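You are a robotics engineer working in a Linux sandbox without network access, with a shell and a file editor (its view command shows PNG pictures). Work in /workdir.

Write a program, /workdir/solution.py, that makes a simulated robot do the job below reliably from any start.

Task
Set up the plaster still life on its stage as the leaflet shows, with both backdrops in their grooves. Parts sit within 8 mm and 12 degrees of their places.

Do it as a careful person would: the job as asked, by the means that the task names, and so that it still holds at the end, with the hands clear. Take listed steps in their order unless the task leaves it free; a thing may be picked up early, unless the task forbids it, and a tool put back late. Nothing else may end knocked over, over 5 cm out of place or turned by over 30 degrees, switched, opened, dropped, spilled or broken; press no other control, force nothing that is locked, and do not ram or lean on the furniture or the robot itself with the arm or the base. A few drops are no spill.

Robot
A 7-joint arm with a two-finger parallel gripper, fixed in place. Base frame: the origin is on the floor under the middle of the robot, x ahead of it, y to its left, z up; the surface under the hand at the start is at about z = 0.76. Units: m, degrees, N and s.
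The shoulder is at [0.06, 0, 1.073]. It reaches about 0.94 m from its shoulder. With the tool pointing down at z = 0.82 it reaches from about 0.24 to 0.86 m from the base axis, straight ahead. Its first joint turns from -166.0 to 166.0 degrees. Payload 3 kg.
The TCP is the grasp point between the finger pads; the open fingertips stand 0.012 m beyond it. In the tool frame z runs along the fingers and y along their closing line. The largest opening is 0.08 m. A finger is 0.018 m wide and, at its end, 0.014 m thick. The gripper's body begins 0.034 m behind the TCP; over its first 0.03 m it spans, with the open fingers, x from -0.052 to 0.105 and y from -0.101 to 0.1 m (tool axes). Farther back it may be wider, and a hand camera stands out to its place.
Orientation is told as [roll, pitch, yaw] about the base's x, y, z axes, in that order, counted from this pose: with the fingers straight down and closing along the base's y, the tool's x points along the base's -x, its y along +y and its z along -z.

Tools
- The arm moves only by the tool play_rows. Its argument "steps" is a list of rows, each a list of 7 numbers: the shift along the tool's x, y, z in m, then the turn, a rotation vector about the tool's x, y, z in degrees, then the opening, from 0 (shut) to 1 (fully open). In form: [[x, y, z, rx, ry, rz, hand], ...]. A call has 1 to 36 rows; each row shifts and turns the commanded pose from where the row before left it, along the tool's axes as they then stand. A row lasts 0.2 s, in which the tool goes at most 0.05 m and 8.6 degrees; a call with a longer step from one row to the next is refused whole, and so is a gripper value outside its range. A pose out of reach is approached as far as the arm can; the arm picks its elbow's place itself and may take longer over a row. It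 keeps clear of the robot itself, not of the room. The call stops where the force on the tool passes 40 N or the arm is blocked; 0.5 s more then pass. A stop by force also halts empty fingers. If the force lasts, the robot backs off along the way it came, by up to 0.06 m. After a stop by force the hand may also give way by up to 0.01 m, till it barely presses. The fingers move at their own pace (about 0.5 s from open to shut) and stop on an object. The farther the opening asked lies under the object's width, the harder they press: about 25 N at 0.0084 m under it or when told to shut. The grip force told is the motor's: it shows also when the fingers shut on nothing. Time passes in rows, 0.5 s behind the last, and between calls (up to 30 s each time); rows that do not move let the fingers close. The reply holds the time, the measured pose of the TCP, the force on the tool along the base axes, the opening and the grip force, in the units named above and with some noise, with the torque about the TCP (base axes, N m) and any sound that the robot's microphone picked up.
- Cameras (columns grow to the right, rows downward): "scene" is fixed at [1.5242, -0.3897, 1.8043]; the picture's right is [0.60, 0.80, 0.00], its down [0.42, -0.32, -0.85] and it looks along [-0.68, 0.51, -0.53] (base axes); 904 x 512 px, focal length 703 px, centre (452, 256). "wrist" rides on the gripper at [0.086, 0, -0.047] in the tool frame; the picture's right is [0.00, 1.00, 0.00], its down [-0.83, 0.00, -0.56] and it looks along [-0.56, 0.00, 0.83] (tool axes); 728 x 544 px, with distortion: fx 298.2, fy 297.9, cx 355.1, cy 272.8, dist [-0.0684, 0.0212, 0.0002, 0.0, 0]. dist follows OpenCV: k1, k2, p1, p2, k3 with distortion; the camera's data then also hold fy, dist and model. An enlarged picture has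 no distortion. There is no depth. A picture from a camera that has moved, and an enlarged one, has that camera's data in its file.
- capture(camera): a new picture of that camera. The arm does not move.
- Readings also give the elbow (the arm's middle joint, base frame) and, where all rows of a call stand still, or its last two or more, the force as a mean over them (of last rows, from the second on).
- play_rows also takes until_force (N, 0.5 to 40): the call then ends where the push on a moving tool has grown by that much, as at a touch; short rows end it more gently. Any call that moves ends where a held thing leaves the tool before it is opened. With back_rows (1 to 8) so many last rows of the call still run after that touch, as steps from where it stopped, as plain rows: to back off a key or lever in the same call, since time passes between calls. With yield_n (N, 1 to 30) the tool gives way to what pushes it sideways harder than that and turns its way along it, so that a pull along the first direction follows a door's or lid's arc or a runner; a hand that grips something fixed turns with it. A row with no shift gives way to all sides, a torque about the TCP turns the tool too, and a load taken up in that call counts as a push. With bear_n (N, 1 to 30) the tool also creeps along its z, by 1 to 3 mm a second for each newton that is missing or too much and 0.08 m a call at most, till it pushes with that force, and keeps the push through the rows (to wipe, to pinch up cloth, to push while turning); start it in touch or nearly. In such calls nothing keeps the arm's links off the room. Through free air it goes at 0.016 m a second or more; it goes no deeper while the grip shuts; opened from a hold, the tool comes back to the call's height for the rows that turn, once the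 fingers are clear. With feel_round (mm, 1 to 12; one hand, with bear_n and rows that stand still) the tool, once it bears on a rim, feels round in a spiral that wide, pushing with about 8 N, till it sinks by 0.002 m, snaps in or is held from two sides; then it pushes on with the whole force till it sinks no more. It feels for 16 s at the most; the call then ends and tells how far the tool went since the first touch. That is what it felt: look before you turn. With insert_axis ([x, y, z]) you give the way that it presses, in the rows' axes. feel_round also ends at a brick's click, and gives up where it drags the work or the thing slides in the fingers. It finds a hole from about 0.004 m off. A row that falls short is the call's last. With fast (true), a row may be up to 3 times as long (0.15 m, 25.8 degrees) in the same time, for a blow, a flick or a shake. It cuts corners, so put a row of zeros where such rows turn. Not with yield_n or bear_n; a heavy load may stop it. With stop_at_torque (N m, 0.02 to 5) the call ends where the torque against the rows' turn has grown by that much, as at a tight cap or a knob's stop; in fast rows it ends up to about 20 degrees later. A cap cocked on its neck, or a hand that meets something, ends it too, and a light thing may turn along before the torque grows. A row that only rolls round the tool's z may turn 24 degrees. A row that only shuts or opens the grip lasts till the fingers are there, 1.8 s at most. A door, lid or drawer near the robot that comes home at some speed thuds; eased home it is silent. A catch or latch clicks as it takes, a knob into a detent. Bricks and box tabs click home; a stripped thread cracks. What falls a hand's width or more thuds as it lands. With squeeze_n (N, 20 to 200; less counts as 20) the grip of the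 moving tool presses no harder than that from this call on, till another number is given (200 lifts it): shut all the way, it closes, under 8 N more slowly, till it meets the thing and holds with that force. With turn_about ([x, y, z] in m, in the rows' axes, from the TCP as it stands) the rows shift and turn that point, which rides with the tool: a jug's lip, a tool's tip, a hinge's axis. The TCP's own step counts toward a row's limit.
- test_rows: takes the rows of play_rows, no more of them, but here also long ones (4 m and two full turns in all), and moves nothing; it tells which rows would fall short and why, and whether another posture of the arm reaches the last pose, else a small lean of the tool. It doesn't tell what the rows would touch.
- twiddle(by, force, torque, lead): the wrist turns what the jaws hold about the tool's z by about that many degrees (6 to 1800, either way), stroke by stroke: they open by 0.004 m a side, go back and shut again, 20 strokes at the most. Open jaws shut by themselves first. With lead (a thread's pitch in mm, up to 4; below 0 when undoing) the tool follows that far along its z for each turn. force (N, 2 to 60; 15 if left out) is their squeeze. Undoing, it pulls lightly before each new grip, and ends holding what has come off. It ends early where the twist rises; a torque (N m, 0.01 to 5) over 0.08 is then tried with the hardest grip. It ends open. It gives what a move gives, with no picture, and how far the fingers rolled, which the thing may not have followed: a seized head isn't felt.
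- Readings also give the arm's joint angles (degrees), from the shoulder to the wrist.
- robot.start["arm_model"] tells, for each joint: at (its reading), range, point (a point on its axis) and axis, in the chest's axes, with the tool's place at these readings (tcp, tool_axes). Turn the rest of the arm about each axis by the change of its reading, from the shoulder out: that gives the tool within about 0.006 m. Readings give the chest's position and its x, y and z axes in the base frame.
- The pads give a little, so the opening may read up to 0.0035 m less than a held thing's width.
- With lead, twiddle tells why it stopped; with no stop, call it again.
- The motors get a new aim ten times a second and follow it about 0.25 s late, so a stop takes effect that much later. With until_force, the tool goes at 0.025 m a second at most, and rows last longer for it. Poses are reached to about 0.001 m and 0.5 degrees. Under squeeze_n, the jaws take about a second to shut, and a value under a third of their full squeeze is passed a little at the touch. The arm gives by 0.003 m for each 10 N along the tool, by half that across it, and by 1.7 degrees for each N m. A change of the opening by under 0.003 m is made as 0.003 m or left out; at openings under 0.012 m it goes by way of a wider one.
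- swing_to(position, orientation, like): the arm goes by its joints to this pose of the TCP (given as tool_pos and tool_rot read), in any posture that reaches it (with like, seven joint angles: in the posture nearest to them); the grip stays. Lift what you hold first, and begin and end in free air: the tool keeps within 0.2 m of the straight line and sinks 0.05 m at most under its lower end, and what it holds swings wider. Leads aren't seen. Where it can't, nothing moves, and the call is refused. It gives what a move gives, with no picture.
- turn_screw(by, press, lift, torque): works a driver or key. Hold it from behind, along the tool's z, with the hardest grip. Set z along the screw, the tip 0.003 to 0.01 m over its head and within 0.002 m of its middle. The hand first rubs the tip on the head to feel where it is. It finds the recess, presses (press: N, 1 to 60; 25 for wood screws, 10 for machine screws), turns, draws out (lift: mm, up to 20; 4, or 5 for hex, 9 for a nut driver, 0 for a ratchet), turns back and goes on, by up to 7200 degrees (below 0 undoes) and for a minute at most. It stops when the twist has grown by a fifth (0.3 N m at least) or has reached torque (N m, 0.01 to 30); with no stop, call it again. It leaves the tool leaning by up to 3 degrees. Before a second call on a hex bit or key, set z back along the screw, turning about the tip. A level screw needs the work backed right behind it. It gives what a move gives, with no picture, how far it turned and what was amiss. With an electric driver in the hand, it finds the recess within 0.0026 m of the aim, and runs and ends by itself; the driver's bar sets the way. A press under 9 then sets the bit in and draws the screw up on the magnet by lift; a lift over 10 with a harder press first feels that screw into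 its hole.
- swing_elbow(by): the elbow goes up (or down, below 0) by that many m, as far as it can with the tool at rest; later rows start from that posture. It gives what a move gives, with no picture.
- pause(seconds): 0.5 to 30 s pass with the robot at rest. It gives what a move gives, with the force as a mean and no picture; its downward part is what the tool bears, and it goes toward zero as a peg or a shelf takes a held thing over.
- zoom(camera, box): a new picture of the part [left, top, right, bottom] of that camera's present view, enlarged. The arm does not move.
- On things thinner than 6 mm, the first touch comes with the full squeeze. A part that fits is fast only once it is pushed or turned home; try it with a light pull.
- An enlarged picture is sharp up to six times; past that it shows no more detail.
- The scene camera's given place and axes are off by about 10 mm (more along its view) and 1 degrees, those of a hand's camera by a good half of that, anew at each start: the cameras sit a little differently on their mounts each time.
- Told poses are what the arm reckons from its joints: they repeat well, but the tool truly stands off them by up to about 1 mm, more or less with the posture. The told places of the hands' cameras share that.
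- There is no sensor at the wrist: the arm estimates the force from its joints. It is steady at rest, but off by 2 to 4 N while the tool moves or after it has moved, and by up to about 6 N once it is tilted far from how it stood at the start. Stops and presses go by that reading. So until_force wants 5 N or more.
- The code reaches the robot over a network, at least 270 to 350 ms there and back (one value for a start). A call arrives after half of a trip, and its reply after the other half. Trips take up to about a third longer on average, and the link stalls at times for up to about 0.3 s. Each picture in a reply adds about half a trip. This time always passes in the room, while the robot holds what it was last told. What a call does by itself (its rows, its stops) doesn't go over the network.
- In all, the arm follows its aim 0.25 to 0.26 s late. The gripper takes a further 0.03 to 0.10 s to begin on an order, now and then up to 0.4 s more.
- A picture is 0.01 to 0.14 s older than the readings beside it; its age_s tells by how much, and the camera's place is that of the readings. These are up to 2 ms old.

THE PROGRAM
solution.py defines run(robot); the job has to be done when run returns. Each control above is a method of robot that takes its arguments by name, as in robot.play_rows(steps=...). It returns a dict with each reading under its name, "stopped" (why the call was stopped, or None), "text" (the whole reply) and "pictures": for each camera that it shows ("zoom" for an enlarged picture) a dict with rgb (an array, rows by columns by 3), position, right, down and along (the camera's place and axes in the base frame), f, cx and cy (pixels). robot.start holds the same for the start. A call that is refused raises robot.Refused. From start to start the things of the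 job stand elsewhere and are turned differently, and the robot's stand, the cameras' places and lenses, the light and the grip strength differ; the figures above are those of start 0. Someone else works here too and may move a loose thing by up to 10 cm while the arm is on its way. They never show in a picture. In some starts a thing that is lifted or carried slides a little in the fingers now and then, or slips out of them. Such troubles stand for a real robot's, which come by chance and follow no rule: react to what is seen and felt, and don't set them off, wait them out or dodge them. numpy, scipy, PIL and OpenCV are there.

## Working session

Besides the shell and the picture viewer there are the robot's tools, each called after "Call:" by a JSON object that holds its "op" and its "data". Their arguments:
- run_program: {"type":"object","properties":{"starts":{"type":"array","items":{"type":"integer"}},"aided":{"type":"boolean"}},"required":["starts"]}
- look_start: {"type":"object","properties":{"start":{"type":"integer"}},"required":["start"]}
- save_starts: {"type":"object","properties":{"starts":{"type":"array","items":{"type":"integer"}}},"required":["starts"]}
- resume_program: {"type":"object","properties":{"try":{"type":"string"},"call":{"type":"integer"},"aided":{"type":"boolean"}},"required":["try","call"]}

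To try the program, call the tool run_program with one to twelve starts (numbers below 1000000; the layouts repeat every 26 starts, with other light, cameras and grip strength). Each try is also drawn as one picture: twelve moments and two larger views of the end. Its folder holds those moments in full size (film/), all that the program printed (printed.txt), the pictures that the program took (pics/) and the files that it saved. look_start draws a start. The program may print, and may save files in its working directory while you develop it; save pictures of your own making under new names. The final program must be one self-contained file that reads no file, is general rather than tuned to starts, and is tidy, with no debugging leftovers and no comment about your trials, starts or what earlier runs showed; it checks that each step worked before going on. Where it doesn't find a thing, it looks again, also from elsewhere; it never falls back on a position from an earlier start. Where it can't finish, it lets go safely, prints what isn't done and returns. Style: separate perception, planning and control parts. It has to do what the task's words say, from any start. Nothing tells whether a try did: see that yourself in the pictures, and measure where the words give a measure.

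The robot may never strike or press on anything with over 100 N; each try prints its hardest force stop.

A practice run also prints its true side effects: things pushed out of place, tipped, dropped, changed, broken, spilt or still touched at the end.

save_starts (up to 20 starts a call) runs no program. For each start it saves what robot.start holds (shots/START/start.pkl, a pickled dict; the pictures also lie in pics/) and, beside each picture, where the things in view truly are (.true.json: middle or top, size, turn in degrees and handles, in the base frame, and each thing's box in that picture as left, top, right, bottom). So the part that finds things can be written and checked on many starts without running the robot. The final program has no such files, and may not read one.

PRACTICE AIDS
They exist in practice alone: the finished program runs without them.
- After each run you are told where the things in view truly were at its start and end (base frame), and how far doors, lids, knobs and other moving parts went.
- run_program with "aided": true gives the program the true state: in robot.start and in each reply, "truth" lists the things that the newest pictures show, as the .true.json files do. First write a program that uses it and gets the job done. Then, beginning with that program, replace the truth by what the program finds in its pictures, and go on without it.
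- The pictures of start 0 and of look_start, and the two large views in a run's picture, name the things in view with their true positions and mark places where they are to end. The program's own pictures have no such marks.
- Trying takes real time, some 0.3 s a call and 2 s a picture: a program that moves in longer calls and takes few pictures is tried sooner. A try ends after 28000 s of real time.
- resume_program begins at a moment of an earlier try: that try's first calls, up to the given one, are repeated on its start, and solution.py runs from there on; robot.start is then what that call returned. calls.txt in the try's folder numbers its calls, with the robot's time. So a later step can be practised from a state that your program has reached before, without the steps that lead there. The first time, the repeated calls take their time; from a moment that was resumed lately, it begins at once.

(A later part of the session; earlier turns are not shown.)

```bash
cd /workdir; cat src/10_geometry.py src/15_things.py src/20_vision.py
```

```text
# ======================================================================================
# Geometry
# ======================================================================================

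UP = np.array([0.0, 0.0, 1.0])
EX, EY, EZ = np.eye(3)


def unit(v):
    v = np.asarray(v, float)
    return v / np.maximum(np.linalg.norm(v, axis=-1, keepdims=True), 1e-12)


def turn(axis, degrees):
    """Rotation matrix (or a stack of them) about an axis."""
    angle = np.radians(np.asarray(degrees, float))[..., None]
    return Rotation.from_rotvec(unit(axis) * angle).as_matrix()


def rotation_vector(R):
    """The axis times the angle (radians) of a rotation matrix, or of each of a stack; for turns short of a half."""
    axis = (R - np.swapaxes(R, -1, -2))[..., [2, 0, 1], [1, 2, 0]] / 2
    cos = (np.trace(R, axis1=-2, axis2=-1)[..., None] - 1) / 2
    return unit(axis) * np.arctan2(np.linalg.norm(axis, axis=-1, keepdims=True), cos)


def pose(rotation=None, position=(0.0, 0.0, 0.0)):
    """4 x 4 pose (or a stack of them)."""
    rotation = np.eye(3) if rotation is None else np.asarray(rotation, float)
    position = np.asarray(position, float)
    T = np.zeros(np.broadcast_shapes(rotation.shape[:-2], position.shape[:-1]) + (4, 4))
    T[..., :3, :3], T[..., :3, 3], T[..., 3, 3] = rotation, position, 1.0
    return T


def flat_pose(x, y, z, yaw=0.0):
    return pose(turn(UP, yaw), (x, y, z))


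def inverse(T):
    Rt = np.swapaxes(T[..., :3, :3], -1, -2)
    return pose(Rt, -(Rt @ T[..., :3, 3:])[..., 0])


def apply(T, points):
    """Points (n, 3), or one point, carried by a pose or by each of a stack of poses."""
    points = np.asarray(points, float)
    if points.ndim == 1:
        return T[..., :3, :3] @ points + T[..., :3, 3]
    return points @ np.swapaxes(T[..., :3, :3], -1, -2) + T[..., None, :3, 3]


def shifted(T, shift):
    """The pose moved by a vector given in base axes."""
    return pose(T[..., :3, :3], T[..., :3, 3] + shift)


def turned_about(T, point, rotation):
    """The pose turned about a point by a rotation given in base axes."""
    return pose(rotation, point - rotation @ point) @ T


def nudge(six):
    """Small pose from a shift and a rotation vector."""
    return pose(Rotation.from_rotvec(six[3:]).as_matrix(), six[:3])


def yaw_of(T):
    return np.degrees(np.arctan2(T[..., 1, 0], T[..., 0, 0]))


def wrapped(degrees, period=360.0):
    return (degrees + period / 2) % period - period / 2


def angle_between(a, b):
    return np.degrees(np.arccos(np.clip(np.sum(unit(a) * unit(b), -1), -1, 1)))


def pose_gap(A, B):
    """Distance (m) and angle (degrees) between two poses."""
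    cos = (np.sum(A[..., :3, :3] * B[..., :3, :3], (-1, -2)) - 1) / 2
    return (np.linalg.norm(A[..., :3, 3] - B[..., :3, 3], axis=-1),
            np.degrees(np.arccos(np.clip(cos, -1, 1))))


def between(A, B, step, step_degrees):
    """Poses on the straight way from A (left out) to B, no farther apart than the steps."""
    distance, angle = pose_gap(A, B)
    n = max(1, int(np.ceil(max(distance / step, angle / step_degrees))))
    share = np.arange(1, n + 1)[:, None] / n
    spin = Rotation.from_matrix(A[:3, :3].T @ B[:3, :3]).as_rotvec()
    return pose(A[:3, :3] @ Rotation.from_rotvec(share * spin).as_matrix(),
                A[:3, 3] + share * (B[:3, 3] - A[:3, 3]))


def axes_from_z(z, x_hint):
    """Rotation with this z axis and its x axis as near to the hint as can be."""
    z = unit(z)
    y = unit(np.cross(z, x_hint))
    return np.stack([np.cross(y, z), y, np.broadcast_to(z, y.shape)], -1)


def ring(radius, z, n):
    a = np.arange(n) * 2 * np.pi / n
    return np.stack([radius * np.cos(a), radius * np.sin(a), np.full(n, z)], -1)


def grid(*ranges):
    """All combinations of the given values, one to a row."""
    return np.stack(np.meshgrid(*ranges, indexing="ij"), -1).reshape(-1, len(ranges)).astype(float)


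# ======================================================================================
# The shapes of the hand and of the things (m)
# ======================================================================================

CORNERS = grid([-1, 1], [-1, 1], [-1, 1])


class Blocks:
    """A set of boxes, each given by its pose and its half sizes."""

    def __init__(self, poses=(), halves=()):
        self.poses, self.halves = np.reshape(poses, (-1, 4, 4)), np.reshape(halves, (-1, 3))

    def __add__(self, other):
        return Blocks(np.concatenate([self.poses, other.poses]), np.concatenate([self.halves, other.halves]))

    def __getitem__(self, which):
        return Blocks(self.poses[which], self.halves[which])

    def moved(self, T):
        return Blocks(T @ self.poses, self.halves)

    def corners(self):
        return apply(self.poses, CORNERS * self.halves[:, None]).reshape(-1, 3)

    def distance(self, points):
        """From each point to the nearest box; negative inside one."""
        columns = np.reshape(points, (-1, 3)).T.astype(np.float32)
        nearest = np.ones(columns.shape[1], np.float32)
        for T, half in zip(inverse(self.poses).astype(np.float32), self.halves.astype(np.float32)):
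            out = np.abs(T[:3, :3] @ columns + T[:3, 3:]) - half[:, None]
            nearest = np.minimum(nearest, np.sqrt((np.maximum(out, 0) ** 2).sum(0)) + np.minimum(out.max(0), 0))
        return nearest.reshape(np.shape(points)[:-1])

    def crossed(self, eye, points):
        """Whether the line of sight to each point passes through a box."""
        columns = (np.reshape(points, (-1, 3)) - eye).T.astype(np.float32)
        hit = np.zeros(columns.shape[1], bool)
        for T, half in zip(inverse(self.poses), self.halves):
            start, way = apply(T, eye), T[:3, :3].astype(np.float32) @ columns + 1e-12
            a, b = ((limit - start).astype(np.float32)[:, None] / way for limit in (-half, half))
            enter, leave = np.minimum(a, b).max(0), np.maximum(a, b).min(0)
            hit |= (enter < leave) & (enter < 0.995) & (leave > 0)
        return hit.reshape(np.shape(points)[:-1])


def span(x, y, z):
    """The box between these limits, given in mm."""
    limits = np.sort(np.array([x, y, z], float), 1) / 1000
    return Blocks(pose(None, limits.mean(1)), np.diff(limits)[:, 0] / 2)


def slanted(axis, degrees, middle, half):
    """A turned box, given in mm."""
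    return Blocks(pose(turn(axis, degrees), np.array(middle) / 1000), np.array(half) / 1000)


FULL_OPENING = 0.08
CAMERA_PLACE = np.array([0.086, 0.0, -0.047])
FINGER_BLOCKS = 6
BLOCKS_IN_VIEW = 7


def hand_blocks(opening):
    """The hand in the tool frame: fingers first, then its body, its camera and the wrist."""
    blocks = Blocks()
    for side in (1, -1):
        pad = opening * 500
        blocks += span((-9, 9), (side * pad, side * (pad + 14.5)), (-7, 12))
        blocks += slanted(EX, side * 31, (0, side * (pad + 15), -15), (10, 5.5, 13))
        blocks += span((-10.5, 10.5), (side * (pad + 10), side * (pad + 26.5)), (-34, -24))
    return (blocks + span((-19, 19), (-101, 101), (-62, -34)) + span((-23, 23), (-101, 106), (-112, -62))
            + span((-53, -19), (-17, 17), (-80, -43)) + slanted(EY, -34, (92, 0, -62), (14, 14, 18))
            + slanted(EY, -21, (55, 0, -83), (36, 6, 6)) + span((-42, 42), (-90, 46), (-160, -104)))


def rectangle(half_x, half_y, z=0.0):
    return np.array([[half_x, half_y, z], [-half_x, half_y, z], [-half_x, -half_y, z], [half_x, -half_y, z]])


TABLE = 0.76

# The frames of the stage and of the cast board lie in the middle of their tops.
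STAGE = span((-120, 120), (-85, 85), (-18, 0))
BOARD = span((-160, 160), (-95, 95), (-16, 0))
STAGE_TOP = TABLE + 0.018
BOARD_TOP = TABLE + 0.016
BASES = {"stage": STAGE, "board": BOARD}
GROOVE_DEPTH = 0.012
GROOVE_HALF_WIDTH = 0.0023
GROOVE_END_PLAY = 0.0007
LINE_HALF_WIDTH = 0.0007
BOARD_POCKET = np.array([0.12, -0.047, 0.0])
MARKS = {"cube": flat_pose(-0.0481, 0.0229, 0, 30), "tube": flat_pose(0.0621, 0.0289, 0),
         "prism": flat_pose(0.012, -0.0442, 0)}

# The leaflet's frame lies in the middle of its foot; the sheet leans back along y.
LEAFLET_LEAN = 28.0
LEAFLET_SHEET = slanted(EX, -LEAFLET_LEAN, turn(EX, -LEAFLET_LEAN) @ [0, 1, 148.5], (210, 1, 148.5))
LEAFLET = slanted(EX, -LEAFLET_LEAN, turn(EX, -LEAFLET_LEAN) @ [0, 20, 148.5], (210, 20, 148.5))

# A backdrop's frame lies in its middle, with x along its width and z along its height.
Backdrop = namedtuple("Backdrop", "half material on_stage on_board")
BACKDROPS = {
    "wide backdrop": Backdrop(np.array([0.1, 0.002, 0.07]), "grey",
                              flat_pose(0.0081, 0.0749, 0.058), flat_pose(-0.045, 0.076, 0.058)),
    "narrow backdrop": Backdrop(np.array([0.065, 0.002, 0.07]), "navy",
                                flat_pose(-0.108, 0.0009, 0.058, 90), flat_pose(0.078, 0.038, 0.058)),
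}

# A plaster part's frame lies half way up its axis, z.
BALL_RADIUS = 0.022
BORE_RADIUS = 0.013
VERTICES = {
    "cube": CORNERS * 0.024,
    "tube": np.vstack([ring(0.021, 0.034, 32), ring(0.021, -0.034, 32)]),
    "cone": np.vstack([ring(0.022, -0.04, 32), [[0, 0, 0.04]]]),
    "ball": np.vstack([ring(BALL_RADIUS * np.cos(a), BALL_RADIUS * np.sin(a), 16)
                       for a in np.radians(np.arange(-90, 91, 22.5))]),
    "prism": np.vstack([ring(0.024, 0.026, 6), ring(0.024, -0.026, 6)]),
}
PARTS = tuple(VERTICES)
HALF_HEIGHT = {**{name: v[:, 2].max() for name, v in VERTICES.items()},
               **{name: backdrop.half[2] for name, backdrop in BACKDROPS.items()}}

# Where each thing belongs in the stage's frame, in the order of the leaflet's steps.
PLACES = {
    **{name: backdrop.on_stage for name, backdrop in BACKDROPS.items()},
    "cube": shifted(MARKS["cube"], 0.024 * UP),
    "tube": shifted(MARKS["tube"], 0.034 * UP),
    "cone": shifted(MARKS["cube"], 0.088 * UP),
    "ball": shifted(MARKS["tube"], (0.068 + np.sqrt(BALL_RADIUS ** 2 - BORE_RADIUS ** 2)) * UP),
    "prism": shifted(MARKS["prism"], 0.026 * UP),
}
RESTS_ON = {"cone": "cube", "ball": "tube"}


# ======================================================================================
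# Perception: pictures, and fitting the edges of a known shape to them
# ======================================================================================

def ramp(x, zero, one):
    return np.clip((x - zero) / (one - zero), 0, 1)


def told_pose(picture):
    axes = np.stack([picture["right"], picture["down"], picture["along"]], 1)
    return pose(Rotation.from_matrix(axes).as_matrix(), picture["position"])


class Camera:
    """What is learnt about the hand camera.

    Its told poses are the tool's pose times the mount, plus a shift in base axes; truly it sits off
    the mount by the error. Neutral is the warmth of white, level the brightness of the stage."""

    def __init__(self, picture, tool):
        told = told_pose(picture)
        self.mount = pose(tool[:3, :3].T @ told[:3, :3], CAMERA_PLACE)
        self.shift = told[:3, 3] - apply(tool, CAMERA_PLACE)
        self.error = np.eye(4)
        self.neutral, self.level = 0.1, 70.0
        self.f, self.centre = picture["f"], np.array([picture["cx"], picture["cy"]])
        self.size = np.array(picture["rgb"].shape[1::-1])

    def learn_mount(self, views):
        """Tells the mount from the shift, given views with the tool turned in different ways."""
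        A = np.vstack([np.hstack([v.tool[:3, :3], np.eye(3)]) for v in views] + [0.3 * np.eye(3, 6)])
        b = np.concatenate([v.told[:3, 3] - v.tool[:3, 3] for v in views] + [0.3 * CAMERA_PLACE])
        place, self.shift = np.split(np.linalg.lstsq(A, b, rcond=None)[0], 2)
        spin = Rotation.from_matrix([v.tool[:3, :3].T @ v.told[:3, :3] for v in views]).mean()
        self.mount = pose(spin.as_matrix(), place)


class View:
    """One picture of the hand camera, freed of distortion, with the hand masked out."""

    def __init__(self, picture, camera, tool, opening):
        self.camera, self.tool = camera, tool
        self.f, self.centre = picture["f"], np.array([picture["cx"], picture["cy"]])
        self.told = told_pose(picture)
        rgb = picture["rgb"]
        if np.any(picture.get("dist", 0)):
            ideal = np.array([[self.f, 0, self.centre[0]], [0, self.f, self.centre[1]], [0, 0, 1]])
            real = ideal.copy()
            real[1, 1] = picture.get("fy", self.f)
            rgb = cv2.undistort(rgb, real, np.asarray(picture["dist"], float), None, ideal)
        self.rgb = rgb
        self.clear = self._outside_hand(opening)
        self._layers = {}

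    @property
    def pose(self):
        return shifted(self.told, -self.camera.shift) @ self.camera.error

    @property
    def tool_then(self):
        """The tool's pose at the moment of the picture."""
        return shifted(self.told, -self.camera.shift) @ inverse(self.camera.mount)

    @property
    def eye(self):
        return self.pose[:3, 3]

    def project(self, points):
        T = self.pose
        local = (points - T[:3, 3]) @ T[:3, :3]
        return self.centre + self.f * local[..., :2] / np.maximum(local[..., 2:], 1e-3)

    def _outside_hand(self, opening):
        mask = np.ones(self.rgb.shape[:2], np.uint8)
        blocks = hand_blocks(opening)
        for k in range(BLOCKS_IN_VIEW):
            corners = apply(self.tool @ blocks.poses[k], CORNERS * (blocks.halves[k] + 0.002))
            pixels = np.clip(self.project(corners), -20000, 20000).astype(np.int32)
            cv2.fillConvexPoly(mask, cv2.convexHull(pixels), 0)
        return mask

    def colour_terms(self):
        """Smoothed picture, its warmth (log of red over blue) and its brightness."""
        smooth = cv2.GaussianBlur(self.rgb.astype(np.float32), (0, 0), 0.7)
        return smooth, np.log((smooth[..., 0] + 6) / (smooth[..., 2] + 6)), smooth.mean(2)

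    def layer(self, material):
        """Red, green, blue and how much each pixel looks like the material."""
        key = (material, self.camera.neutral)
        if key not in self._layers:
            smooth, warmth, light = self.colour_terms()
            likeness = MATERIALS[material](warmth - self.camera.neutral, light / self.camera.level)
            if len(self._layers) > 3:
                self._layers.pop(next(iter(self._layers)))
            self._layers[key] = np.dstack([smooth, likeness]).astype(np.float32)
        return self._layers[key]

    def sample(self, image, points):
        """The image's values where the points appear; zero outside of it."""
        pixels = self.project(points).reshape(-1, 2).astype(np.float32)
        padded = np.zeros((len(pixels) // 1024 + 1, 1024, 2), np.float32)
        padded.reshape(-1, 2)[:len(pixels)] = pixels
        values = cv2.remap(image, padded, None, cv2.INTER_LINEAR)
        return values.reshape((-1,) + image.shape[2:])[:len(pixels)].reshape(points.shape[:-1] + image.shape[2:])

    def sees(self, points, screens=None):
        """Which points lie in the picture, behind neither the hand nor any of the screens."""
        seen = self.sample(self.clear, points) > 0
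        if screens is not None:
            seen &= ~screens.crossed(self.eye, points)
        return seen

    def likeness(self, material, points):
        return self.sample(self.layer(material), points)[..., 3]


def printed(warm, light):
    """Colourless and full of fine detail."""
    plain = ramp(np.abs(warm), 0.35, 0.2)
    detail = np.abs(light - cv2.GaussianBlur(light, (0, 0), 2.5)) * cv2.erode(plain, np.ones((5, 5)))
    return plain * ramp(cv2.GaussianBlur(detail, (0, 0), 6), 0.03, 0.08)


def plaster(warm, light):
    """Light and colourless; in the shade it is dimmer and a little warmer."""
    bright = ramp(light * np.exp(3.5 * np.clip(warm, -0.15, 0.12)), 0.85, 1.1)
    return bright * ramp(warm, 0.31, 0.2) * ramp(warm, -0.3, -0.2)


def shaded_plaster(warm, light):
    """Between the backdrops, plaster may be as dim as they are."""
    return np.maximum(plaster(warm, light), 0.7 * ramp(warm, 0.4, 0.28) * ramp(warm, -0.3, -0.2) * ramp(light, 0.3, 0.5))


def unshaded(warm, light):
    """The warmth that a dark surface would have outside of the shade."""
    return warm + 0.2 * np.log(np.clip(light, 0.3, 1.0))


MATERIALS = {
    "print": printed,
    "cloth": lambda warm, light: ramp(warm, 0.6, 0.9),
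    "wood": lambda warm, light: ramp(warm, 0.14, 0.26) * ramp(warm, 0.8, 0.6),
    "plaster": plaster,
    "shaded plaster": shaded_plaster,
    "lit plaster": lambda warm, light: plaster(warm, light) * (0.4 + 0.6 * ramp(light, 1.2, 1.7)),
    "slate": lambda warm, light: ramp(unshaded(warm, light), 0.15, 0) * ramp(warm, -0.5, -0.35) * ramp(light, 1.7, 1.3),
    "navy": lambda warm, light: ramp(warm, -0.2, -0.33),
    "grey": lambda warm, light: ramp(unshaded(warm, light), 0.28, 0.16) * ramp(warm, -0.32, -0.2) * ramp(light, 2, 1.5),
    "paper": lambda warm, light: ramp(warm, 0.3, 0.18) * ramp(warm, -0.3, -0.15) * ramp(light, 0.9, 1.3),
}

SMOOTH, SHARP, PAINTED = range(3)


class Outline:
    """Points along a shape's edges, each with its direction and the normals of its two faces.

    For a painted edge the second normal points from its light side to its dark side."""

    def __init__(self, material, spacing):
        self.material, self.spacing = material, spacing
        self.rows = np.zeros((0, 14))

    def add_edge(self, a, b, normal, other, kind):
        a, b = np.asarray(a, float), np.asarray(b, float)
        length = np.linalg.norm(b - a)
        n = max(1, int(round(length / self.spacing)))
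        points = a + (np.arange(n)[:, None] + 0.5) / n * (b - a)
        rest = np.concatenate([unit(b - a), normal, other, [length / n, kind]])
        self.rows = np.vstack([self.rows, np.hstack([points, np.tile(rest, (n, 1))])])

    def add_solid(self, vertices, creases=True):
        """A convex body; without creases, only its silhouette counts."""
        hull = ConvexHull(vertices)
        normals = hull.equations[:, :3]
        for i, neighbours in enumerate(hull.neighbors):
            for k, j in enumerate(neighbours):
                bend = angle_between(normals[i], normals[j])
                if i < j and bend > 0.5:
                    a, b = vertices[np.delete(hull.simplices[i], k)]
                    self.add_edge(a, b, normals[i], normals[j], SHARP if creases and bend > 25 else SMOOTH)
        return self

    def add_patch(self, corners, normal, dark):
        """A flat polygon that is darker, or lighter, than what lies round it."""
        for a, b in zip(corners, np.roll(corners, -1, 0)):
            out = unit(np.cross(b - a, normal))
            out *= np.sign(out @ (a - corners.mean(0)))
            self.add_edge(a, b, normal, -out if dark else out, PAINTED)
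        return self

    def visible(self, T, eye):
        """The edge points that show from the eye, for a stack of poses.

        Gives each one's pose number, place, normal across the line of sight, length and kind;
        points on the silhouette count as SMOOTH."""
        rows, kind = self.rows, self.rows[:, 13]
        sight = apply(inverse(T), eye)[:, None] - rows[:, :3]
        front = np.sum(sight * rows[:, 6:9], -1) > 0
        other = np.sum(sight * rows[:, 9:12], -1) > 0
        rim = (front != other) & (kind != PAINTED)
        k, i = np.nonzero(rim | (front & ((kind == PAINTED) | (other & (kind == SHARP)))))
        across = np.cross(rows[i, 3:6], unit(sight[k, i]))
        length = rows[i, 12] * np.linalg.norm(across, axis=1)
        out = rows[i, 9:12] + rows[i, 6:9] * (kind[i, None] != PAINTED)
        across = unit(across) * np.where(np.sum(across * out, 1, keepdims=True) < 0, -1, 1)
        R = T[k, :3, :3]
        return (k, np.einsum("nij,nj->ni", R, rows[i, :3]) + T[k, :3, 3], np.einsum("nij,nj->ni", R, across),
                length, np.where(rim[k, i], SMOOTH, kind[i]))


class BallOutline:
    """The silhouette of a ball."""

    def __init__(self, material, radius):
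        self.material, self.radius, self.circle = material, radius, ring(1.0, 0.0, 40)

    def visible(self, T, eye):
        sight = eye - T[:, :3, 3]
        sin = self.radius / np.linalg.norm(sight, axis=1)[:, None, None]
        frame = pose(axes_from_z(sight, [0.6, 0.8, 0.0]))
        normals = (apply(frame, self.circle) * np.sqrt(1 - np.minimum(sin, 1) ** 2) + sin * unit(sight)[:, None])
        k = np.repeat(np.arange(len(T)), len(self.circle))
        normals = normals.reshape(-1, 3)
        length = np.full(len(k), 2 * np.pi * self.radius / len(self.circle))
        return k, T[k, :3, 3] + self.radius * normals, normals, length, np.full(len(k), SMOOTH)


Matches = namedtuple("Matches", "pose_number point normal length offset strength")


def match_edges(view, outline, T, reach, screens=None):
    """For each visible edge point, how far across it the picture shows that edge, and how clearly."""
    found = outline.visible(T, view.eye)
    seen = view.sees(found[1], screens)
    k, points, normals, length, kind = (a[seen] for a in found)
    if len(k) == 0:
        return Matches(k, points, normals, length, length, length)
    pixel = np.median((points - view.eye) @ view.pose[:3, 2]) / view.f
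    step = max(reach / 8, 0.8 * pixel)
    n = max(2, int(np.ceil(reach / step)))
    offsets = np.arange(-n - 3, n + 4) * step
    profile = view.sample(view.layer(outline.material), points[:, None] + offsets[:, None] * normals[:, None])
    colour, likeness = profile[..., :3], profile[..., 3]
    drop = colour[:, 1:-3] - colour[:, 3:-1]
    change = np.sqrt(np.einsum("nkc,nkc->nk", drop, drop) / 3)
    painted = kind == PAINTED
    change[painted] = np.maximum(drop[painted].mean(2), 0)
    left, middle, right = change[:, :-2], change[:, 1:-1], change[:, 2:]
    contrast = middle / (colour[:, 3:-3, 1] + 25)
    inside, outside = likeness[:, :-6], likeness[:, 6:]
    fits = np.where((kind == SMOOTH)[:, None], inside * (1 - 0.25 * outside), 0.8 * np.minimum(inside, outside))
    fits[painted] = 1
    strength = fits * contrast ** 2 / (contrast ** 2 + 0.005) * ((middle >= left) & (middle > right))
    liking = strength * np.sqrt(np.minimum(contrast, 0.4)) * np.exp(-(offsets[3:-3] / (n * step)) ** 2)
    best = (np.arange(len(k)), liking.argmax(1))
    bend = np.minimum(left[best] - 2 * middle[best] + right[best], -1e-6)
    offset = offsets[3:-3][best[1]] + step * np.clip(0.5 * (left[best] - right[best]) / bend, -0.5, 0.5)
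    return Matches(k, points, normals, length, offset, strength[best])


FREE = np.eye(6)
ON_LEVEL = FREE[[0, 1, 5]]


def fit_poses(outlines, T, views, reaches, freedom=FREE, screens=None):
    """Moves each of a stack of poses till the edges of a thing's outlines lie on those in the views.

    The rows of freedom are the shifts and turns (base axes, about the shape's middle) allowed."""
    T = np.array(T).reshape(-1, 4, 4)
    damping = freedom @ np.diag([1e-3] * 3 + [2e-6] * 3) @ freedom.T
    for reach in reaches:
        each = [match_edges(view, outline, T, reach, screens) for view in views for outline in outlines]
        m = Matches(*map(np.concatenate, zip(*each)))
        k = m.pose_number
        J = np.hstack([m.normal, np.cross(m.point - T[k, :3, 3], m.normal)]) @ freedom.T
        summing = csr_matrix((m.length * m.strength, (k, np.arange(len(k)))), (len(T), len(k)))
        move = np.zeros((len(T), len(freedom)))
        for scale in (0.6 * reach, 0.3 * reach, 0.2 * reach):
            miss = m.offset - np.sum(J * move[k], 1)
            Jw = J / (1 + (miss[:, None] / scale) ** 2)
            normal = summing @ (Jw[:, :, None] * J[:, None]).reshape(len(k), len(freedom) ** 2)
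            right = summing @ (Jw * m.offset[:, None])
            move = np.linalg.solve(normal.reshape(-1, *damping.shape) + damping, right[..., None])[..., 0]
        move = move @ freedom
        T = pose(Rotation.from_rotvec(move[:, 3:]).as_matrix() @ T[:, :3, :3], T[:, :3, 3] + move[:, :3])
    return T


def edge_support(outlines, T, views, tolerance=0.001, screens=None):
    """For each pose, the share (0 to 1) of the thing's visible edges that the views bear out."""
    T = np.reshape(T, (-1, 4, 4))
    borne, total = np.zeros(len(T)), np.full(len(T), 0.02)
    for view, outline in product(views, outlines):
        slack = max(tolerance, np.linalg.norm(T[0, :3, 3] - view.eye) / view.f)
        m = match_edges(view, outline, T, 2 * slack, screens)
        borne += np.bincount(m.pose_number, m.length * m.strength * np.exp(-0.5 * (m.offset / slack) ** 2), len(T))
        total += np.bincount(m.pose_number, m.length, len(T))
    return borne / total


def best_fit(outlines, T, views, reaches, freedom=FREE, screens=None):
    """Fits many first guesses, dropping the worse ones on the way; gives the best and its support."""
    T = np.reshape(T, (-1, 4, 4))
    for i in range(0, len(reaches), 2):
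        T = fit_poses(outlines, T, views, reaches[i:i + 2], freedom, screens)
        tolerance = max(0.001, reaches[i:i + 2][-1] / 4)
        support = edge_support(outlines, T, views, tolerance, screens)
        order = np.argsort(-support)
        T = T[order[:max(2, len(T) // 3)]]
    return T[0], support[order[0]]
```

```bash
cd /workdir; cat src/30_finding.py src/40_kinematics.py src/45_room.py
```

```text
# ======================================================================================
# Perception: finding the things
# ======================================================================================

COARSE = (0.02, 0.015, 0.01, 0.007, 0.004, 0.003, 0.002, 0.002)
FINE = (0.005, 0.003, 0.002, 0.0015)


def stage_outline():
    outline = Outline("slate", 0.005).add_solid(STAGE.corners())
    for backdrop in BACKDROPS.values():
        slot = rectangle(backdrop.half[0] + GROOVE_END_PLAY, GROOVE_HALF_WIDTH, -backdrop.on_stage[2, 3])
        outline.add_patch(apply(backdrop.on_stage, slot), UP, dark=True)
    for out in (LINE_HALF_WIDTH, -LINE_HALF_WIDTH):
        for name, corners in (("cube", rectangle(0.0259 + out, 0.0259 + out)), ("tube", ring(0.023 + out, 0, 36)),
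                              ("prism", ring(0.0261 + out / np.cos(np.pi / 6), 0, 6))):
            outline.add_patch(apply(MARKS[name], corners), UP, dark=out < 0)
    return outline


def part_outline(name, material):
    if name == "ball":
        return BallOutline(material, BALL_RADIUS)
    outline = Outline(material, 0.006 if name in ("cube", "prism") else 0.009).add_solid(VERTICES[name])
    for z in (1, -1) if name == "tube" else ():
        outline.add_patch(ring(BORE_RADIUS, z * HALF_HEIGHT[name], 20), z * UP, dark=True)
    return outline


OUTLINES = {
    "stage": [stage_outline()],
    "board": [Outline("wood", 0.01).add_solid(BOARD.corners())],
    "leaflet": [Outline("paper", 0.01).add_solid(LEAFLET_SHEET.corners())],
    **{name: [Outline(backdrop.material, 0.006).add_solid(CORNERS * backdrop.half, creases=False)]
       for name, backdrop in BACKDROPS.items()},
    **{name: [part_outline(name, "plaster")] for name in PARTS},
}
SHADED_OUTLINES = {name: [part_outline(name, "shaded plaster")] for name in PARTS}


def backdrop_in(base, name):
    """A backdrop's pose in the frame of the stage or of the cast board."""
    return BACKDROPS[name].on_stage if base == "stage" else BACKDROPS[name].on_board


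def gauge_colours(camera, view):
    """First guess of the colour cast and the gain, from the light things in a wide picture."""
    _, warmth, light = view.colour_terms()
    bright = (light > np.percentile(light, 60)) & (warmth < 0.7) & (view.clear > 0)
    camera.neutral = float(np.median(warmth[bright])) - 0.06
    camera.level = 0.5 * float(np.percentile(light, 90))


def gauge_colours_on_stage(camera, stage, views):
    """The colour cast and the gain, from the stage's own colour."""
    points = apply(stage, grid(np.linspace(-0.09, 0.1, 12), np.linspace(-0.07, 0.06, 9), [0]))
    warmth, light = zip(*([np.median(v.sample(term, points)[v.sees(points)]) for term in v.colour_terms()[1:]]
                          for v in views if v.sees(points).any()))
    camera.neutral, camera.level = float(np.median(warmth)) + 0.15, float(np.median(light))


def search_level(views, probes, height, count):
    """The likeliest poses of a thing that stands level, anywhere within the arm's reach.

    A probe is a material and the points of the thing's frame where it should show."""
    cell, size, border = 0.01, 220, 45
    xy = (grid(np.arange(size), np.arange(size)) - size / 2) * cell
    maps = {}
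    for material, points in probes:
        for z in np.unique(points[:, 2].round(3)):
            plane = np.column_stack([xy, np.full(len(xy), height + z)])
            seen = np.array([v.sees(plane) for v in views])
            likeness = np.array([v.likeness(material, plane) for v in views])
            mean = (likeness * seen).sum(0) / np.maximum(seen.sum(0), 1)
            maps[material, z] = np.pad(mean.reshape(size, size).astype(np.float32), border)
    yaws = np.arange(0, 360, 6.0)
    scores = np.ones((len(yaws), size, size), np.float32)
    for score, yaw in zip(scores, yaws):
        for material, points in probes:
            cells = np.round(points @ turn(UP, yaw).T / cell).astype(int) + border
            score *= 0.1 + sum(maps[material, z][i:i + size, j:j + size]
                               for (i, j, _), z in zip(cells, points[:, 2].round(3))) / len(points)
    peaks = np.flatnonzero(scores == ndimage.maximum_filter(scores, 7, mode="wrap"))
    turns, cells = np.divmod(peaks[np.argsort(-scores.ravel()[peaks])[:count]], size * size)
    return pose(turn(UP, yaws[turns]), np.column_stack([xy[cells], np.full(len(cells), height)]))


def slab_probes(material, half_x, half_y):
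    inside = grid(np.linspace(-1, 1, 7) * (half_x - 0.012), np.linspace(-1, 1, 5) * (half_y - 0.012), [0])
    around = grid(np.linspace(-1, 1, 9), np.linspace(-1, 1, 7), [0])
    around = around[np.abs(around).max(1) == 1] * [half_x + 0.015, half_y + 0.015, 0]
    return [(material, inside), ("cloth", around)]


def jolts(shift, yaws=(0,)):
    """Small level moves, to start a fit from."""
    moves = grid([0, -shift, shift], [0, -shift, shift], [0], yaws)
    return pose(turn(UP, moves[:, 3]), moves[:, :3])


def find_base(base, standing, views, screens=None, near=None):
    """The stage or the cast board, with the named backdrops in it: anywhere, and also round where it is expected."""
    outlines = OUTLINES[base]
    probes = slab_probes(outlines[0].material, *BASES[base].halves[0, :2])
    for name in standing:
        half, material, T = BACKDROPS[name].half, BACKDROPS[name].material, backdrop_in(base, name)
        probes.append((material, apply(T, grid(np.linspace(-0.7, 0.7, 5), [0], [-0.4, 0.1, 0.6]) * half)))
        outlines = outlines + [Outline(material, 0.01).add_solid(apply(T, CORNERS * half), creases=False)]
    guesses = search_level(views, probes, TABLE + 2 * BASES[base].halves[0, 2], 8)
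    guesses = [guesses, guesses @ pose(turn(UP, 180)), guesses[:3, None] @ jolts(0.015, [-5, 5])]
    if near is not None:
        guesses.append(near @ jolts(0.025))
    guesses = np.concatenate([np.reshape(T, (-1, 4, 4)) for T in guesses])
    if near is not None:
        guesses = guesses[pose_gap(guesses, near)[1] < 100]
    return best_fit(outlines, guesses, views, COARSE, ON_LEVEL, screens)


def follow_base(base, T, views, screens):
    """Fits the stage or the cast board near this pose. A fit farther off has to be clearly better, and good."""
    near, near_support = best_fit(OUTLINES[base], T, views, FINE + (0.001,), ON_LEVEL, screens)
    guesses = T @ np.concatenate([jolts(0.007), jolts(0.025)[1:]])
    far, far_support = best_fit(OUTLINES[base], guesses, views, COARSE[2:] + (0.001,), ON_LEVEL, screens)
    if far_support < 1.25 * near_support:
        return near, near_support
    return far, far_support * (far_support > 0.5) * (pose_gap(T, far)[0] < 0.015)


def find_leaflet(views):
    """The leaflet, which stands facing the robot's side of the table."""
    lean = turn(EX, -LEAFLET_LEAN)
    sheet = grid(np.linspace(-0.19, 0.19, 9), [0], [0.03, 0.09, 0.15, 0.21, 0.27]) @ lean.T
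    around = np.vstack([grid(np.linspace(-0.2, 0.2, 9), [0], [-0.02, 0.325]),
                        grid([-0.235, 0.235], [0], [0.03, 0.09, 0.15, 0.21, 0.27])]) @ lean.T
    guesses = search_level(views, [("print", sheet), ("cloth", around)], TABLE, 30)
    facing = np.sum(guesses[:, :2, 1] * guesses[:, :2, 3], 1) > 0
    guesses = guesses[facing][:12] if facing.any() else guesses
    return best_fit(OUTLINES["leaflet"], guesses, views, (0.04, 0.03) + COARSE, ON_LEVEL)


def fill(material, points, views, screens):
    """The share of the points in the open that show the material."""
    return np.concatenate([v.likeness(material, points)[v.sees(points, screens)] for v in views] + [[0.0]]).mean()


def face_points(name):
    return grid(np.linspace(-0.85, 0.85, 6), [0], np.linspace(-0.75, 0.85, 5)) * BACKDROPS[name].half


def backdrop_fill(name, T, views, screens):
    return ramp(fill(BACKDROPS[name].material, apply(T, face_points(name)), views, screens), 0.45, 0.75)


def fit_in_slot(name, slot, views, screens):
    """A backdrop that stands at a groove: seated in it, with either end still up, or on top; and its support.

    It is given upright, however it leans in the groove's play."""
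    cocked = np.degrees(GROOVE_DEPTH / (2 * BACKDROPS[name].half[0]))
    leans = pose(turn(EX, [-2, 0, 2]), np.outer([1, 0, -1], 0.002 * EY))
    freedom = np.vstack([ON_LEVEL, np.append(np.zeros(3), slot[:3, 0])])
    fits = []
    for tip, rise, starts in ((0, 0, [0]), (cocked, 0.5, [-0.003, -0.012]), (-cocked, 0.5, [0.003, 0.012]), (0, 1, [0])):
        seat = slot @ pose(turn(EY, tip), rise * GROOVE_DEPTH * UP)
        guesses = shifted(seat, np.outer(starts, slot[:3, 0]))[:, None] @ leans
        T, support = best_fit(OUTLINES[name], guesses, views, (0.007,) + FINE + (0.0015,), freedom, screens)
        along, across, _ = apply(inverse(slot), T[:3, 3])
        support *= ramp(abs(across), 0.012, 0.008) * ramp(abs(along) / (0.02 if rise else 0.004), 1.6, 1)
        if rise == 1:
            fits.append((support, flat_pose(*T[:3, 3], yaw_of(T)), T, support))
        elif rise:
            fits.append((support, shifted(seat, along * slot[:3, 0]), T, support))
        else:
            fits.append((1.2 * support, seat, T, support))
    _, upright, T, support = max(fits, key=lambda fit: fit[0])
    trace("seat", name, np.array([f[3] for f in fits]), (inverse(slot) @ T)[:3, 3] * 1000)
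    return upright, support * backdrop_fill(name, T, views, screens)


def fit_loose_backdrop(name, guesses, stage, views, screens, solids):
    """The best fit of a backdrop that is in no groove, and its support.

    It has to rest on something, and must not cover marks of the stage that show."""
    half = BACKDROPS[name].half
    fits = fit_poses(OUTLINES[name], guesses, views, COARSE, FREE, screens)
    supports = edge_support(OUTLINES[name], fits, views, 0.001, screens)
    marks = [(view, match_edges(view, OUTLINES["stage"][0], stage[None], 0.002, screens)) for view in views]
    for k, T in enumerate(fits):
        cover = Blocks(T, half + [-0.006, 0.008, -0.006])
        covered = np.concatenate([m.strength[cover.crossed(view.eye, m.point)] for view, m in marks] + [np.zeros(30)])
        gap = solids.distance(apply(T, grid(np.linspace(-1, 1, 15), [0], np.linspace(-1, 1, 11)) * half)).min()
        supports[k] *= (ramp(covered.mean(), 0.35, 0.15) * backdrop_fill(name, T, views, screens)
                        * ramp(shown(name, T, views, screens), 0.7, 1.4)
                        * ramp(gap, -0.009, -0.004) * ramp(gap, 0.011, 0.006))
    return fits[np.argmax(supports)], supports.max()


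def loose_backdrop_guesses(name, views, centre, radius, screens):
    """Poses near the centre, standing, leaning or lying, at which the views show a backdrop's colour up to its rim."""
    half, cell = BACKDROPS[name].half, 0.012
    steps = np.arange(-radius - 0.13, radius + 0.13, cell)
    heights = TABLE + np.arange(0.002, 0.24, cell)
    points = grid(centre[0] + steps, centre[1] + steps, heights)
    seen = np.array([view.sees(points, screens) for view in views])
    likeness = np.array([view.likeness(BACKDROPS[name].material, points) for view in views])
    volume = ((likeness * seen).sum(0) / np.maximum(seen.sum(0), 1)) ** 3
    middles = points[(volume > 0.5) & (np.linalg.norm((points - centre)[:, :2], axis=1) < radius)]
    volume = volume.reshape(len(steps), len(steps), len(heights))
    rim = grid(np.linspace(-1, 1, 6), [0], np.linspace(-1, 1, 5))
    probes = np.vstack([face_points(name), rim[np.abs(rim).max(1) == 1] * (half + 0.016)])
    guesses, scores = [np.zeros((0, 4, 4))], []
    for yaw, lean, roll in grid(np.arange(0, 360, 12), np.arange(0, 91, 15), [0, 90]):
        R = turn(UP, yaw) @ turn(EX, lean) @ turn(EY, roll)
        at = middles[np.abs(middles[:, 2] - np.abs(R[2]) @ half - BOARD_TOP) < 0.02]
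        if len(at):
            cells = np.round((at[:, None] + probes @ R.T - points[0]) / cell).astype(int)
            values = volume[tuple(np.clip(cells, 0, np.array(volume.shape) - 1).transpose(2, 0, 1))]
            inside, outside = (part.mean(1) for part in np.split(values, [len(face_points(name))], 1))
            guesses.append(pose(R, at[np.argmax(inside - 0.7 * outside)])[None])
            scores.append(np.max(inside - 0.7 * outside))
    return np.concatenate(guesses)[np.argsort(scores)[::-1]]


def calibrate(camera, stage, views):
    """Finds the error of the camera's mount from several views of the stage; gives its pose and support."""
    camera.learn_mount(views)
    outlines = OUTLINES["stage"]
    sightings = []
    for view in views:
        T, _ = best_fit(outlines, stage @ jolts(0.014), [view], COARSE[1:5], FREE[[0, 1, 2, 5]])
        T, support = best_fit(outlines, T, [view], COARSE[3:] + (0.001,))
        if support > 0.45:
            sightings.append((view, inverse(view.pose) @ T))
    if len(sightings) < 4:
        return stage, 0.0
    for scale in (0.02, 0.004, 0.001, 0.0004, 0.0004):
        rows, offsets, weights = [], [], []
        for view, sighting in sightings:
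            seen = view.pose @ sighting
            m = match_edges(view, outlines[0], seen[None], 0.001)
            expected = apply(stage @ inverse(seen), m.point)
            R = view.pose[:3, :3]
            of_stage = np.hstack([m.normal, np.cross(expected - stage[:3, 3], m.normal)]) @ ON_LEVEL.T
            rows.append(np.hstack([of_stage, -m.normal @ R, -np.cross(m.point - view.eye, m.normal) @ R]))
            offsets.append(m.offset + np.sum((m.point - expected) * m.normal, 1))
            weights.append(m.length * m.strength)
        J, offset, weight = map(np.concatenate, (rows, offsets, weights))
        Jw = J * (weight / (1 + (offset / scale) ** 2))[:, None]
        move = np.linalg.solve(Jw.T @ J + np.diag([1e-4, 1e-4, 1e-6] + [3e-4] * 3 + [1e-5] * 3), Jw.T @ offset)
        stage = pose(turn(UP, np.degrees(move[2])) @ stage[:3, :3], stage[:3, 3] + [move[0], move[1], 0])
        camera.error = camera.error @ nudge(move[3:])
    return stage, edge_support(outlines, stage, views)[0]


def plaster_spots(views, centre, radius, screens, solids):
    """Places near the centre where every view shows a patch of plaster with something else round it; best first."""
    cell = 0.006
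    steps = np.arange(-radius, radius, cell)
    heights = TABLE + np.array([0.02, 0.034, 0.048, 0.07, 0.09])
    points = grid(centre[0] + steps, centre[1] + steps, heights)
    cores, contrasts = [], []
    for view in views:
        scale = view.f / max((np.append(centre[:2], BOARD_TOP) - view.eye) @ view.pose[:3, 2], 0.1)
        bore = cv2.getStructuringElement(cv2.MORPH_ELLIPSE, (int(BORE_RADIUS * scale) * 2 + 3,) * 2)
        white = view.layer("lit plaster")[..., 3]
        white = cv2.morphologyEx(cv2.medianBlur(white, 5), cv2.MORPH_CLOSE, bore)
        core = view.sample(cv2.GaussianBlur(white, (0, 0), 0.007 * scale), points)
        wide = view.sample(cv2.blur(white, (int(0.1 * scale),) * 2), points)
        seen = view.sees(points, screens)
        cores.append(np.where(seen, core, np.nan))
        contrasts.append(np.where(seen, core - wide, np.nan))
< truncated lines 273-283 >

def spun(rotations, degrees):
    return np.concatenate([rotations @ turn(UP, d) for d in degrees])


ATTITUDES = {
    "cube": np.concatenate([spun(leaning(0, 1), (0, 22, 45, 67)), spun(leaning(24, 8), (0, 30, 60))]),
    "tube": np.concatenate([leaning(0, 1), leaning(25, 6), leaning(55, 10), leaning(90, 16)[:8]]),
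    "cone": np.concatenate([leaning(0, 1), leaning(25, 8), leaning(65, 8), leaning(105, 14)]),
    "ball": leaning(0, 1),
    "prism": spun(np.concatenate([leaning(0, 1), leaning(25, 6), leaning(90, 16)[:8]]), (0, 30)),
}


def surface_points(vertices):
    """Points spread over a part's surface, drawn in a little."""
    hull, spread = ConvexHull(vertices), np.random.default_rng(0)
    faces = vertices[hull.simplices]
    areas = np.linalg.norm(np.cross(faces[:, 1] - faces[:, 0], faces[:, 2] - faces[:, 0]), axis=1)
    faces = faces[spread.choice(len(faces), 300, p=areas / areas.sum())]
    points = np.sum(faces * spread.dirichlet([1, 1, 1], len(faces))[..., None], 1)
    return points - 0.003 * unit(points - points.mean(0))


BODIES = {name: surface_points(vertices) for name, vertices in VERTICES.items()}


def shown(name, T, views, screens):
    """How many views' worth of a thing's edges lie in the open."""
    total = 0.0
    for view in views:
        _, points, _, length, _ = OUTLINES[name][0].visible(T[None], view.eye)
        total += length @ view.sees(points, screens) / length.sum()
    return total


def plaster_support(name, T, views, screens, solids):
    """How well a part at this pose is borne out: by its edges, by plaster all over it, and by resting on something."""
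    filled = fill("plaster", apply(T, BODIES[name]), views, screens)
    gap = solids.distance(apply(T, VERTICES[name])).min()
    edges = edge_support(OUTLINES[name], T, views, 0.001, screens)[0]
    return edges * ramp(filled, 0.45, 0.85) * ramp(gap, 0.012, 0.004) * ramp(gap, -0.014, -0.006)


def identify_part(spot, views, screens, solids):
    """The part, lying any way, that fits a spot of plaster best: its name, pose and support."""
    fits = []
    for name, R in ATTITUDES.items():
        T, _ = best_fit(OUTLINES[name], pose(R, spot - R @ BODIES[name].mean(0)), views, COARSE, FREE, screens)
        seen = ramp(shown(name, T, views, screens), 0.7, 1.7)
        fits.append((name, T, seen * plaster_support(name, T, views, screens, solids)))
    return max(fits, key=lambda fit: fit[2])


def follow_part(name, T, views, screens, solids, freedom=FREE):
    """Fits a part that should be near this pose; gives its pose and support."""
    guesses = shifted(T, jolts(0.006)[:, :3, 3])
    T, _ = best_fit(OUTLINES[name], guesses, views, COARSE[3:] + (0.0015,), freedom, screens)
    return T, plaster_support(name, T, views, screens, solids)


def follow_staged_part(name, T, views, screens):
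    """Fits a part that should stand upright on the stage near this pose, maybe in deep shade."""
    T, edges = best_fit(SHADED_OUTLINES[name], T @ jolts(0.006), views, COARSE[3:] + (0.0015,), ON_LEVEL, screens)
    return T, edges * ramp(fill("plaster", apply(T, BODIES[name]), views, screens), 0.15, 0.35)


def shows_cloth(view, points):
    """Whether the view shows the table's cloth at each of the points."""
    red, green, blue = np.log(view.sample(cv2.GaussianBlur(view.rgb, (0, 0), view.f / 130), points) + 6.0).T
    return view.sees(points) & (green - blue > 0.45) & (red - green > 0.1) & (red - green < 0.8)


# ======================================================================================
# Planning: the arm's kinematics
# ======================================================================================

STRETCHED_ELBOW = 32.0


class Kinematics:
    """Forward and inverse kinematics of the arm, for many poses at once."""

    def __init__(self, start):
        model = start["arm_model"]
        chest = pose(np.array(start["chest axes"]).T, start["chest position"])
        self.at = np.array(model["at"])
        self.low, self.high = np.array(model["range"]).T
        self.points = apply(chest, model["point"])
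        self.axes = unit(np.array(model["axis"]) @ chest[:3, :3].T)
        tool_axes = Rotation.from_matrix(np.array(model["tool_axes"]).T).as_matrix()
        self.tool = chest @ pose(tool_axes, model["tcp"])
        self.shoulder = self.points[1]
        self.cross = np.array([np.cross(np.eye(3), a) for a in self.axes])

    def outward(self, points):
        """The level direction from the shoulder to each point."""
        return unit((points - self.shoulder) * [1, 1, 0])

    def forward(self, q):
        """Tool poses, joint points and joint axes for joint angles (n, 7)."""
        angle = np.radians(np.atleast_2d(q) - self.at)
        sin, cos = np.sin(angle)[..., None, None], np.cos(angle)[..., None, None]
        turns = np.eye(3) + sin * self.cross + (1 - cos) * (self.cross @ self.cross)
        moves = pose(turns, self.points - (turns @ self.points[..., None])[..., 0])
        for i in range(1, 7):
            moves[:, i] = moves[:, i - 1] @ moves[:, i]
        points, axes = ((moves[..., :3, :3] @ vectors[..., None])[..., 0] for vectors in (self.points, self.axes))
        return moves[:, -1] @ self.tool, points + moves[..., :3, 3], axes

    def _first_guess(self, T):
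        out = T[:, :3, 3] - 0.2 * T[:, :3, 2] - self.shoulder
        q = np.tile([0.0, 20.0, 0.0, 100.0, 0.0, 60.0, 0.0], (len(T), 1))
        q[:, 0] = np.degrees(np.arctan2(out[:, 1], out[:, 0]))
        rest = np.swapaxes(self.forward(q)[0][:, :3, :3], 1, 2) @ T[:, :3, :3]
        q[:, 6] = np.degrees(np.arctan2(rest[:, 1, 0] - rest[:, 0, 1], rest[:, 0, 0] + rest[:, 1, 1]))
        return q

    def solve(self, T, guess=None):
        """Elbow-up joint angles for the poses, and the degrees to spare at the tightest joint.

        The spare is negative where a pose is out of reach."""
        T = T.reshape(-1, 4, 4)
        q = self._first_guess(T) if guess is None else np.array(np.broadcast_to(guess, (len(T), 7)))
        low, high = self.low.copy(), self.high
        low[3] = STRETCHED_ELBOW
        for step in range(16):
            now, points, axes = self.forward(q)
            spin = rotation_vector(T[:, :3, :3] @ np.swapaxes(now[:, :3, :3], 1, 2))
            error = np.hstack([T[:, :3, 3] - now[:, :3, 3], 0.3 * spin])[..., None]
            Jt = np.concatenate([np.cross(axes, now[:, None, :3, 3] - points), 0.3 * axes], 2)
            J = np.swapaxes(Jt, 1, 2)
            wish = np.zeros((len(T), 7, 1))
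            if step < 11:
                wish[:, 2, 0] = -0.5 * np.radians(q[:, 2])
            dq = wish + Jt @ np.linalg.solve(J @ Jt + 2e-4 * np.eye(6), error - J @ wish)
            dq = np.degrees(dq[..., 0])
            q += dq * np.minimum(1, 25 / np.maximum(np.abs(dq).max(1, keepdims=True), 1e-9))
            q[:, :6] = np.clip(q[:, :6], low[:6], high[:6])
        middle = (low[6] + high[6]) / 2
        if guess is None:
            q[:, 6] = middle + wrapped(q[:, 6] - middle)
        spare = np.minimum(q - low, high - q).min(1)
        miss = np.linalg.norm(error[..., 0], axis=1)
        return q, np.where(miss < 0.001, spare, -1000 * miss)


# ======================================================================================
# Planning: room to move
# ======================================================================================

FAR = 0.04


class Shape:
    """A body for clearance checks: boxes that fill it, and points along its edges."""

    def __init__(self, blocks=Blocks(), points=()):
        self.blocks, self.points = blocks, np.reshape(points, (-1, 3))

    def __add__(self, other):
        return Shape(self.blocks + other.blocks, np.vstack([self.points, other.points]))

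    def moved(self, T):
        return Shape(self.blocks.moved(T), apply(T, self.points))

    def near(self, centre, radius):
        """What there is of this body within a sphere."""
        local = np.abs(apply(inverse(self.blocks.poses), centre)) - self.blocks.halves
        return Shape(self.blocks[np.linalg.norm(np.maximum(local, 0), axis=1) < radius],
                     self.points[np.linalg.norm(self.points - centre, axis=1) < radius])

    def clearance(self, T, world):
        """The gap to the world with this body at each of the poses; FAR at the most."""
        low, high = self.points.min(0) - FAR, self.points.max(0) + FAR
        gaps = [np.zeros(0)]
        for first in range(0, len(T), 50):
            poses = T[first:first + 50]
            points = apply(poses, self.points)
            centre = points.mean((0, 1))
            near = world.near(centre, np.sqrt(((points - centre) ** 2 @ np.ones(3)).max()) + FAR)
            local = apply(inverse(poses), near.points)
            inside = (local > low) & (local < high)
            inside = inside[..., 0] & inside[..., 1] & inside[..., 2]
            gap = np.full(inside.shape, FAR)
            gap[inside] = self.blocks.distance(local[inside])
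            gaps.append(np.minimum(gap.min(1, initial=FAR), near.blocks.distance(points).min(1)))
        return np.concatenate(gaps)


def edge_points(vertices):
    points = np.vstack([vertices, Outline(None, 0.008).add_solid(vertices).rows[:, :3]])
    return points[np.unique(np.round(points / 0.005), axis=0, return_index=True)[1]]


def boxy_shape(blocks):
    return Shape(blocks, np.vstack([edge_points(corners) for corners in blocks.corners().reshape(-1, 8, 3)]))


@lru_cache(64)
def hand_shape(opening):
    blocks = hand_blocks(opening)
    return Shape(blocks, blocks.corners())


PART_CORES = {"cube": span((-24, 24), (-24, 24), (-24, 24)), "tube": span((-16, 16), (-16, 16), (-34, 34)),
              "cone": span((-9, 9), (-9, 9), (-40, 0)), "ball": span((-14, 14), (-14, 14), (-14, 14)),
              "prism": span((-15, 15), (-18, 18), (-26, 26))}
SHAPES = {"stage": boxy_shape(STAGE), "board": boxy_shape(BOARD), "leaflet": boxy_shape(LEAFLET),
          **{name: boxy_shape(Blocks(np.eye(4), backdrop.half)) for name, backdrop in BACKDROPS.items()},
          **{name: Shape(PART_CORES[name], edge_points(VERTICES[name])) for name in PARTS}}
SCREENS = {**{name: SHAPES[name].blocks for name in ("leaflet", "cube", *BACKDROPS)},
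           "tube": span((-20, 20), (-20, 20), (-34, 34)), "ball": span((-19, 19), (-19, 19), (-19, 19)),
           "cone": span((-17, 17), (-17, 17), (-40, -10)) + span((-9, 9), (-9, 9), (-10, 28)),
           "prism": span((-21, 21), (-21, 21), (-26, 26))}
TABLE_TOP = Shape(span((-3000, 3000), (-3000, 3000), (0, TABLE * 1000)))
UNSEEN = TABLE_TOP.moved(pose(None, 0.27 * UP))
ARM_RADIUS = 0.062


def arm_clearance(kinematics, q, world):
    """The gap between the world and the wrist and forearm, for joint angles (n, 7)."""
    T, joints, _ = kinematics.forward(q)
    elbow, wrist = joints[:, 3], joints[:, 5]
    centres = [apply(T, [0, 0, -0.2]), apply(T, [0, 0, -0.24])]
    centres = np.stack(centres + [wrist + share * (elbow - wrist) for share in (0, 0.15, 0.3, 0.5)], 1)
    return world.blocks.distance(centres).min(1) - ARM_RADIUS


Held = namedtuple("Held", "name pose grasp")
TABLE_STEPS = np.arange(-1.1, 1.1, 0.02)
TABLE_CELLS = grid(TABLE_STEPS, TABLE_STEPS, [TABLE])


class Scene:
    """Where the things were last seen, which of those places are in doubt, and where the table has shown bare."""

    def __init__(self):
        self.poses, self.doubted, self.held = {}, set(), None
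        self.bare = np.zeros(len(TABLE_CELLS), bool)

    def knows(self, name):
        return name in self.poses and name not in self.doubted

    def put(self, name, T):
        """Notes a thing's pose. A round part that leans gets a level y axis."""
        leans = name in ("tube", "cone") and abs(T[2, 2]) < 0.99
        self.poses[name] = pose(axes_from_z(T[:3, 2], UP), T[:3, 3]) if leans else T
        self.doubted.discard(name)

    def goal(self, name):
        return self.poses["stage"] @ PLACES[name]

    def slots(self, name):
        """A backdrop's pose in its groove in the stage, and in the cast board."""
        return self.goal(name), self.poses["board"] @ BACKDROPS[name].on_board

    def slot_of(self, name):
        """The groove that a backdrop stands at, or None."""
        for slot in self.slots(name):
            distance, angle = misplacement(name, self.poses[name], slot)
            if distance < 0.03 and angle < 7:
                return slot
        return None

    def staged(self, name):
        """The pose, squared up, of a part that stands upright on the stage or on the part meant for it; or None."""
        alike = self.poses[name] @ SYMMETRIES[name]
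        T = alike[np.argmax(alike[:, 2, 2])]
        for z in (self.goal(name)[2, 3], STAGE_TOP + HALF_HEIGHT[name]):
            if self.is_over("stage", T) and angle_between(T[:3, 2], UP) < 12 and abs(T[2, 3] - z) < 0.01:
                return flat_pose(T[0, 3], T[1, 3], z, yaw_of(T))
        return None

    def world(self, without=()):
        """All that is in the way. Till the leaflet is found, something as tall may stand anywhere."""
        ground = TABLE_TOP if "leaflet" in self.poses else UNSEEN
        return sum((SHAPES[name].moved(T) for name, T in self.poses.items() if name not in without), ground)

    def solids(self, without=()):
        """The boxes of the table and of the things that are known to be where they were."""
        return self.world((*without, *self.doubted)).blocks

    def screens(self, without=()):
        """The boxes that may hide other things."""
        return sum((SCREENS[name].moved(self.poses[name]) for name in SCREENS
                    if self.knows(name) and name not in without), Blocks())

    def is_over(self, base, T):
        return np.all(np.abs(apply(inverse(self.poses[base]), T[:3, 3])[:2]) < BASES[base].halves[0, :2])

    def riders(self, base):
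        """The things that stand on the stage, or on the cast board."""
        return [name for name in PLACES if name in self.poses and self.is_over(base, self.poses[name])]

    def move_base(self, base, T):
        shift = T @ inverse(self.poses[base])
        self.poses.update({name: shift @ self.poses[name] for name in self.riders(base)})
        self.put(base, T)

    def table_margin(self, points):
        """How far inside the table's edges the points lie."""
        patches = ndimage.binary_opening(self.bare.reshape(len(TABLE_STEPS), -1), np.ones((3, 3)))
        edges = ConvexHull(TABLE_CELLS[patches.ravel(), :2]).equations
        return -(points[..., :2] @ edges[:, :2].T + edges[:, 2]).max(-1)

    def clutter(self):
        """Whatever else may stand on the table: posts where it has never shown bare."""
        cells = TABLE_CELLS[~self.bare]
        cells = cells[self.table_margin(cells) > 0.02]
        cells = cells[self.world().blocks[1:].distance(cells + 0.015 * UP) > 0.035]
        return Shape(points=[cells + height * UP for height in (0.01, 0.035, 0.06, 0.085)])
```

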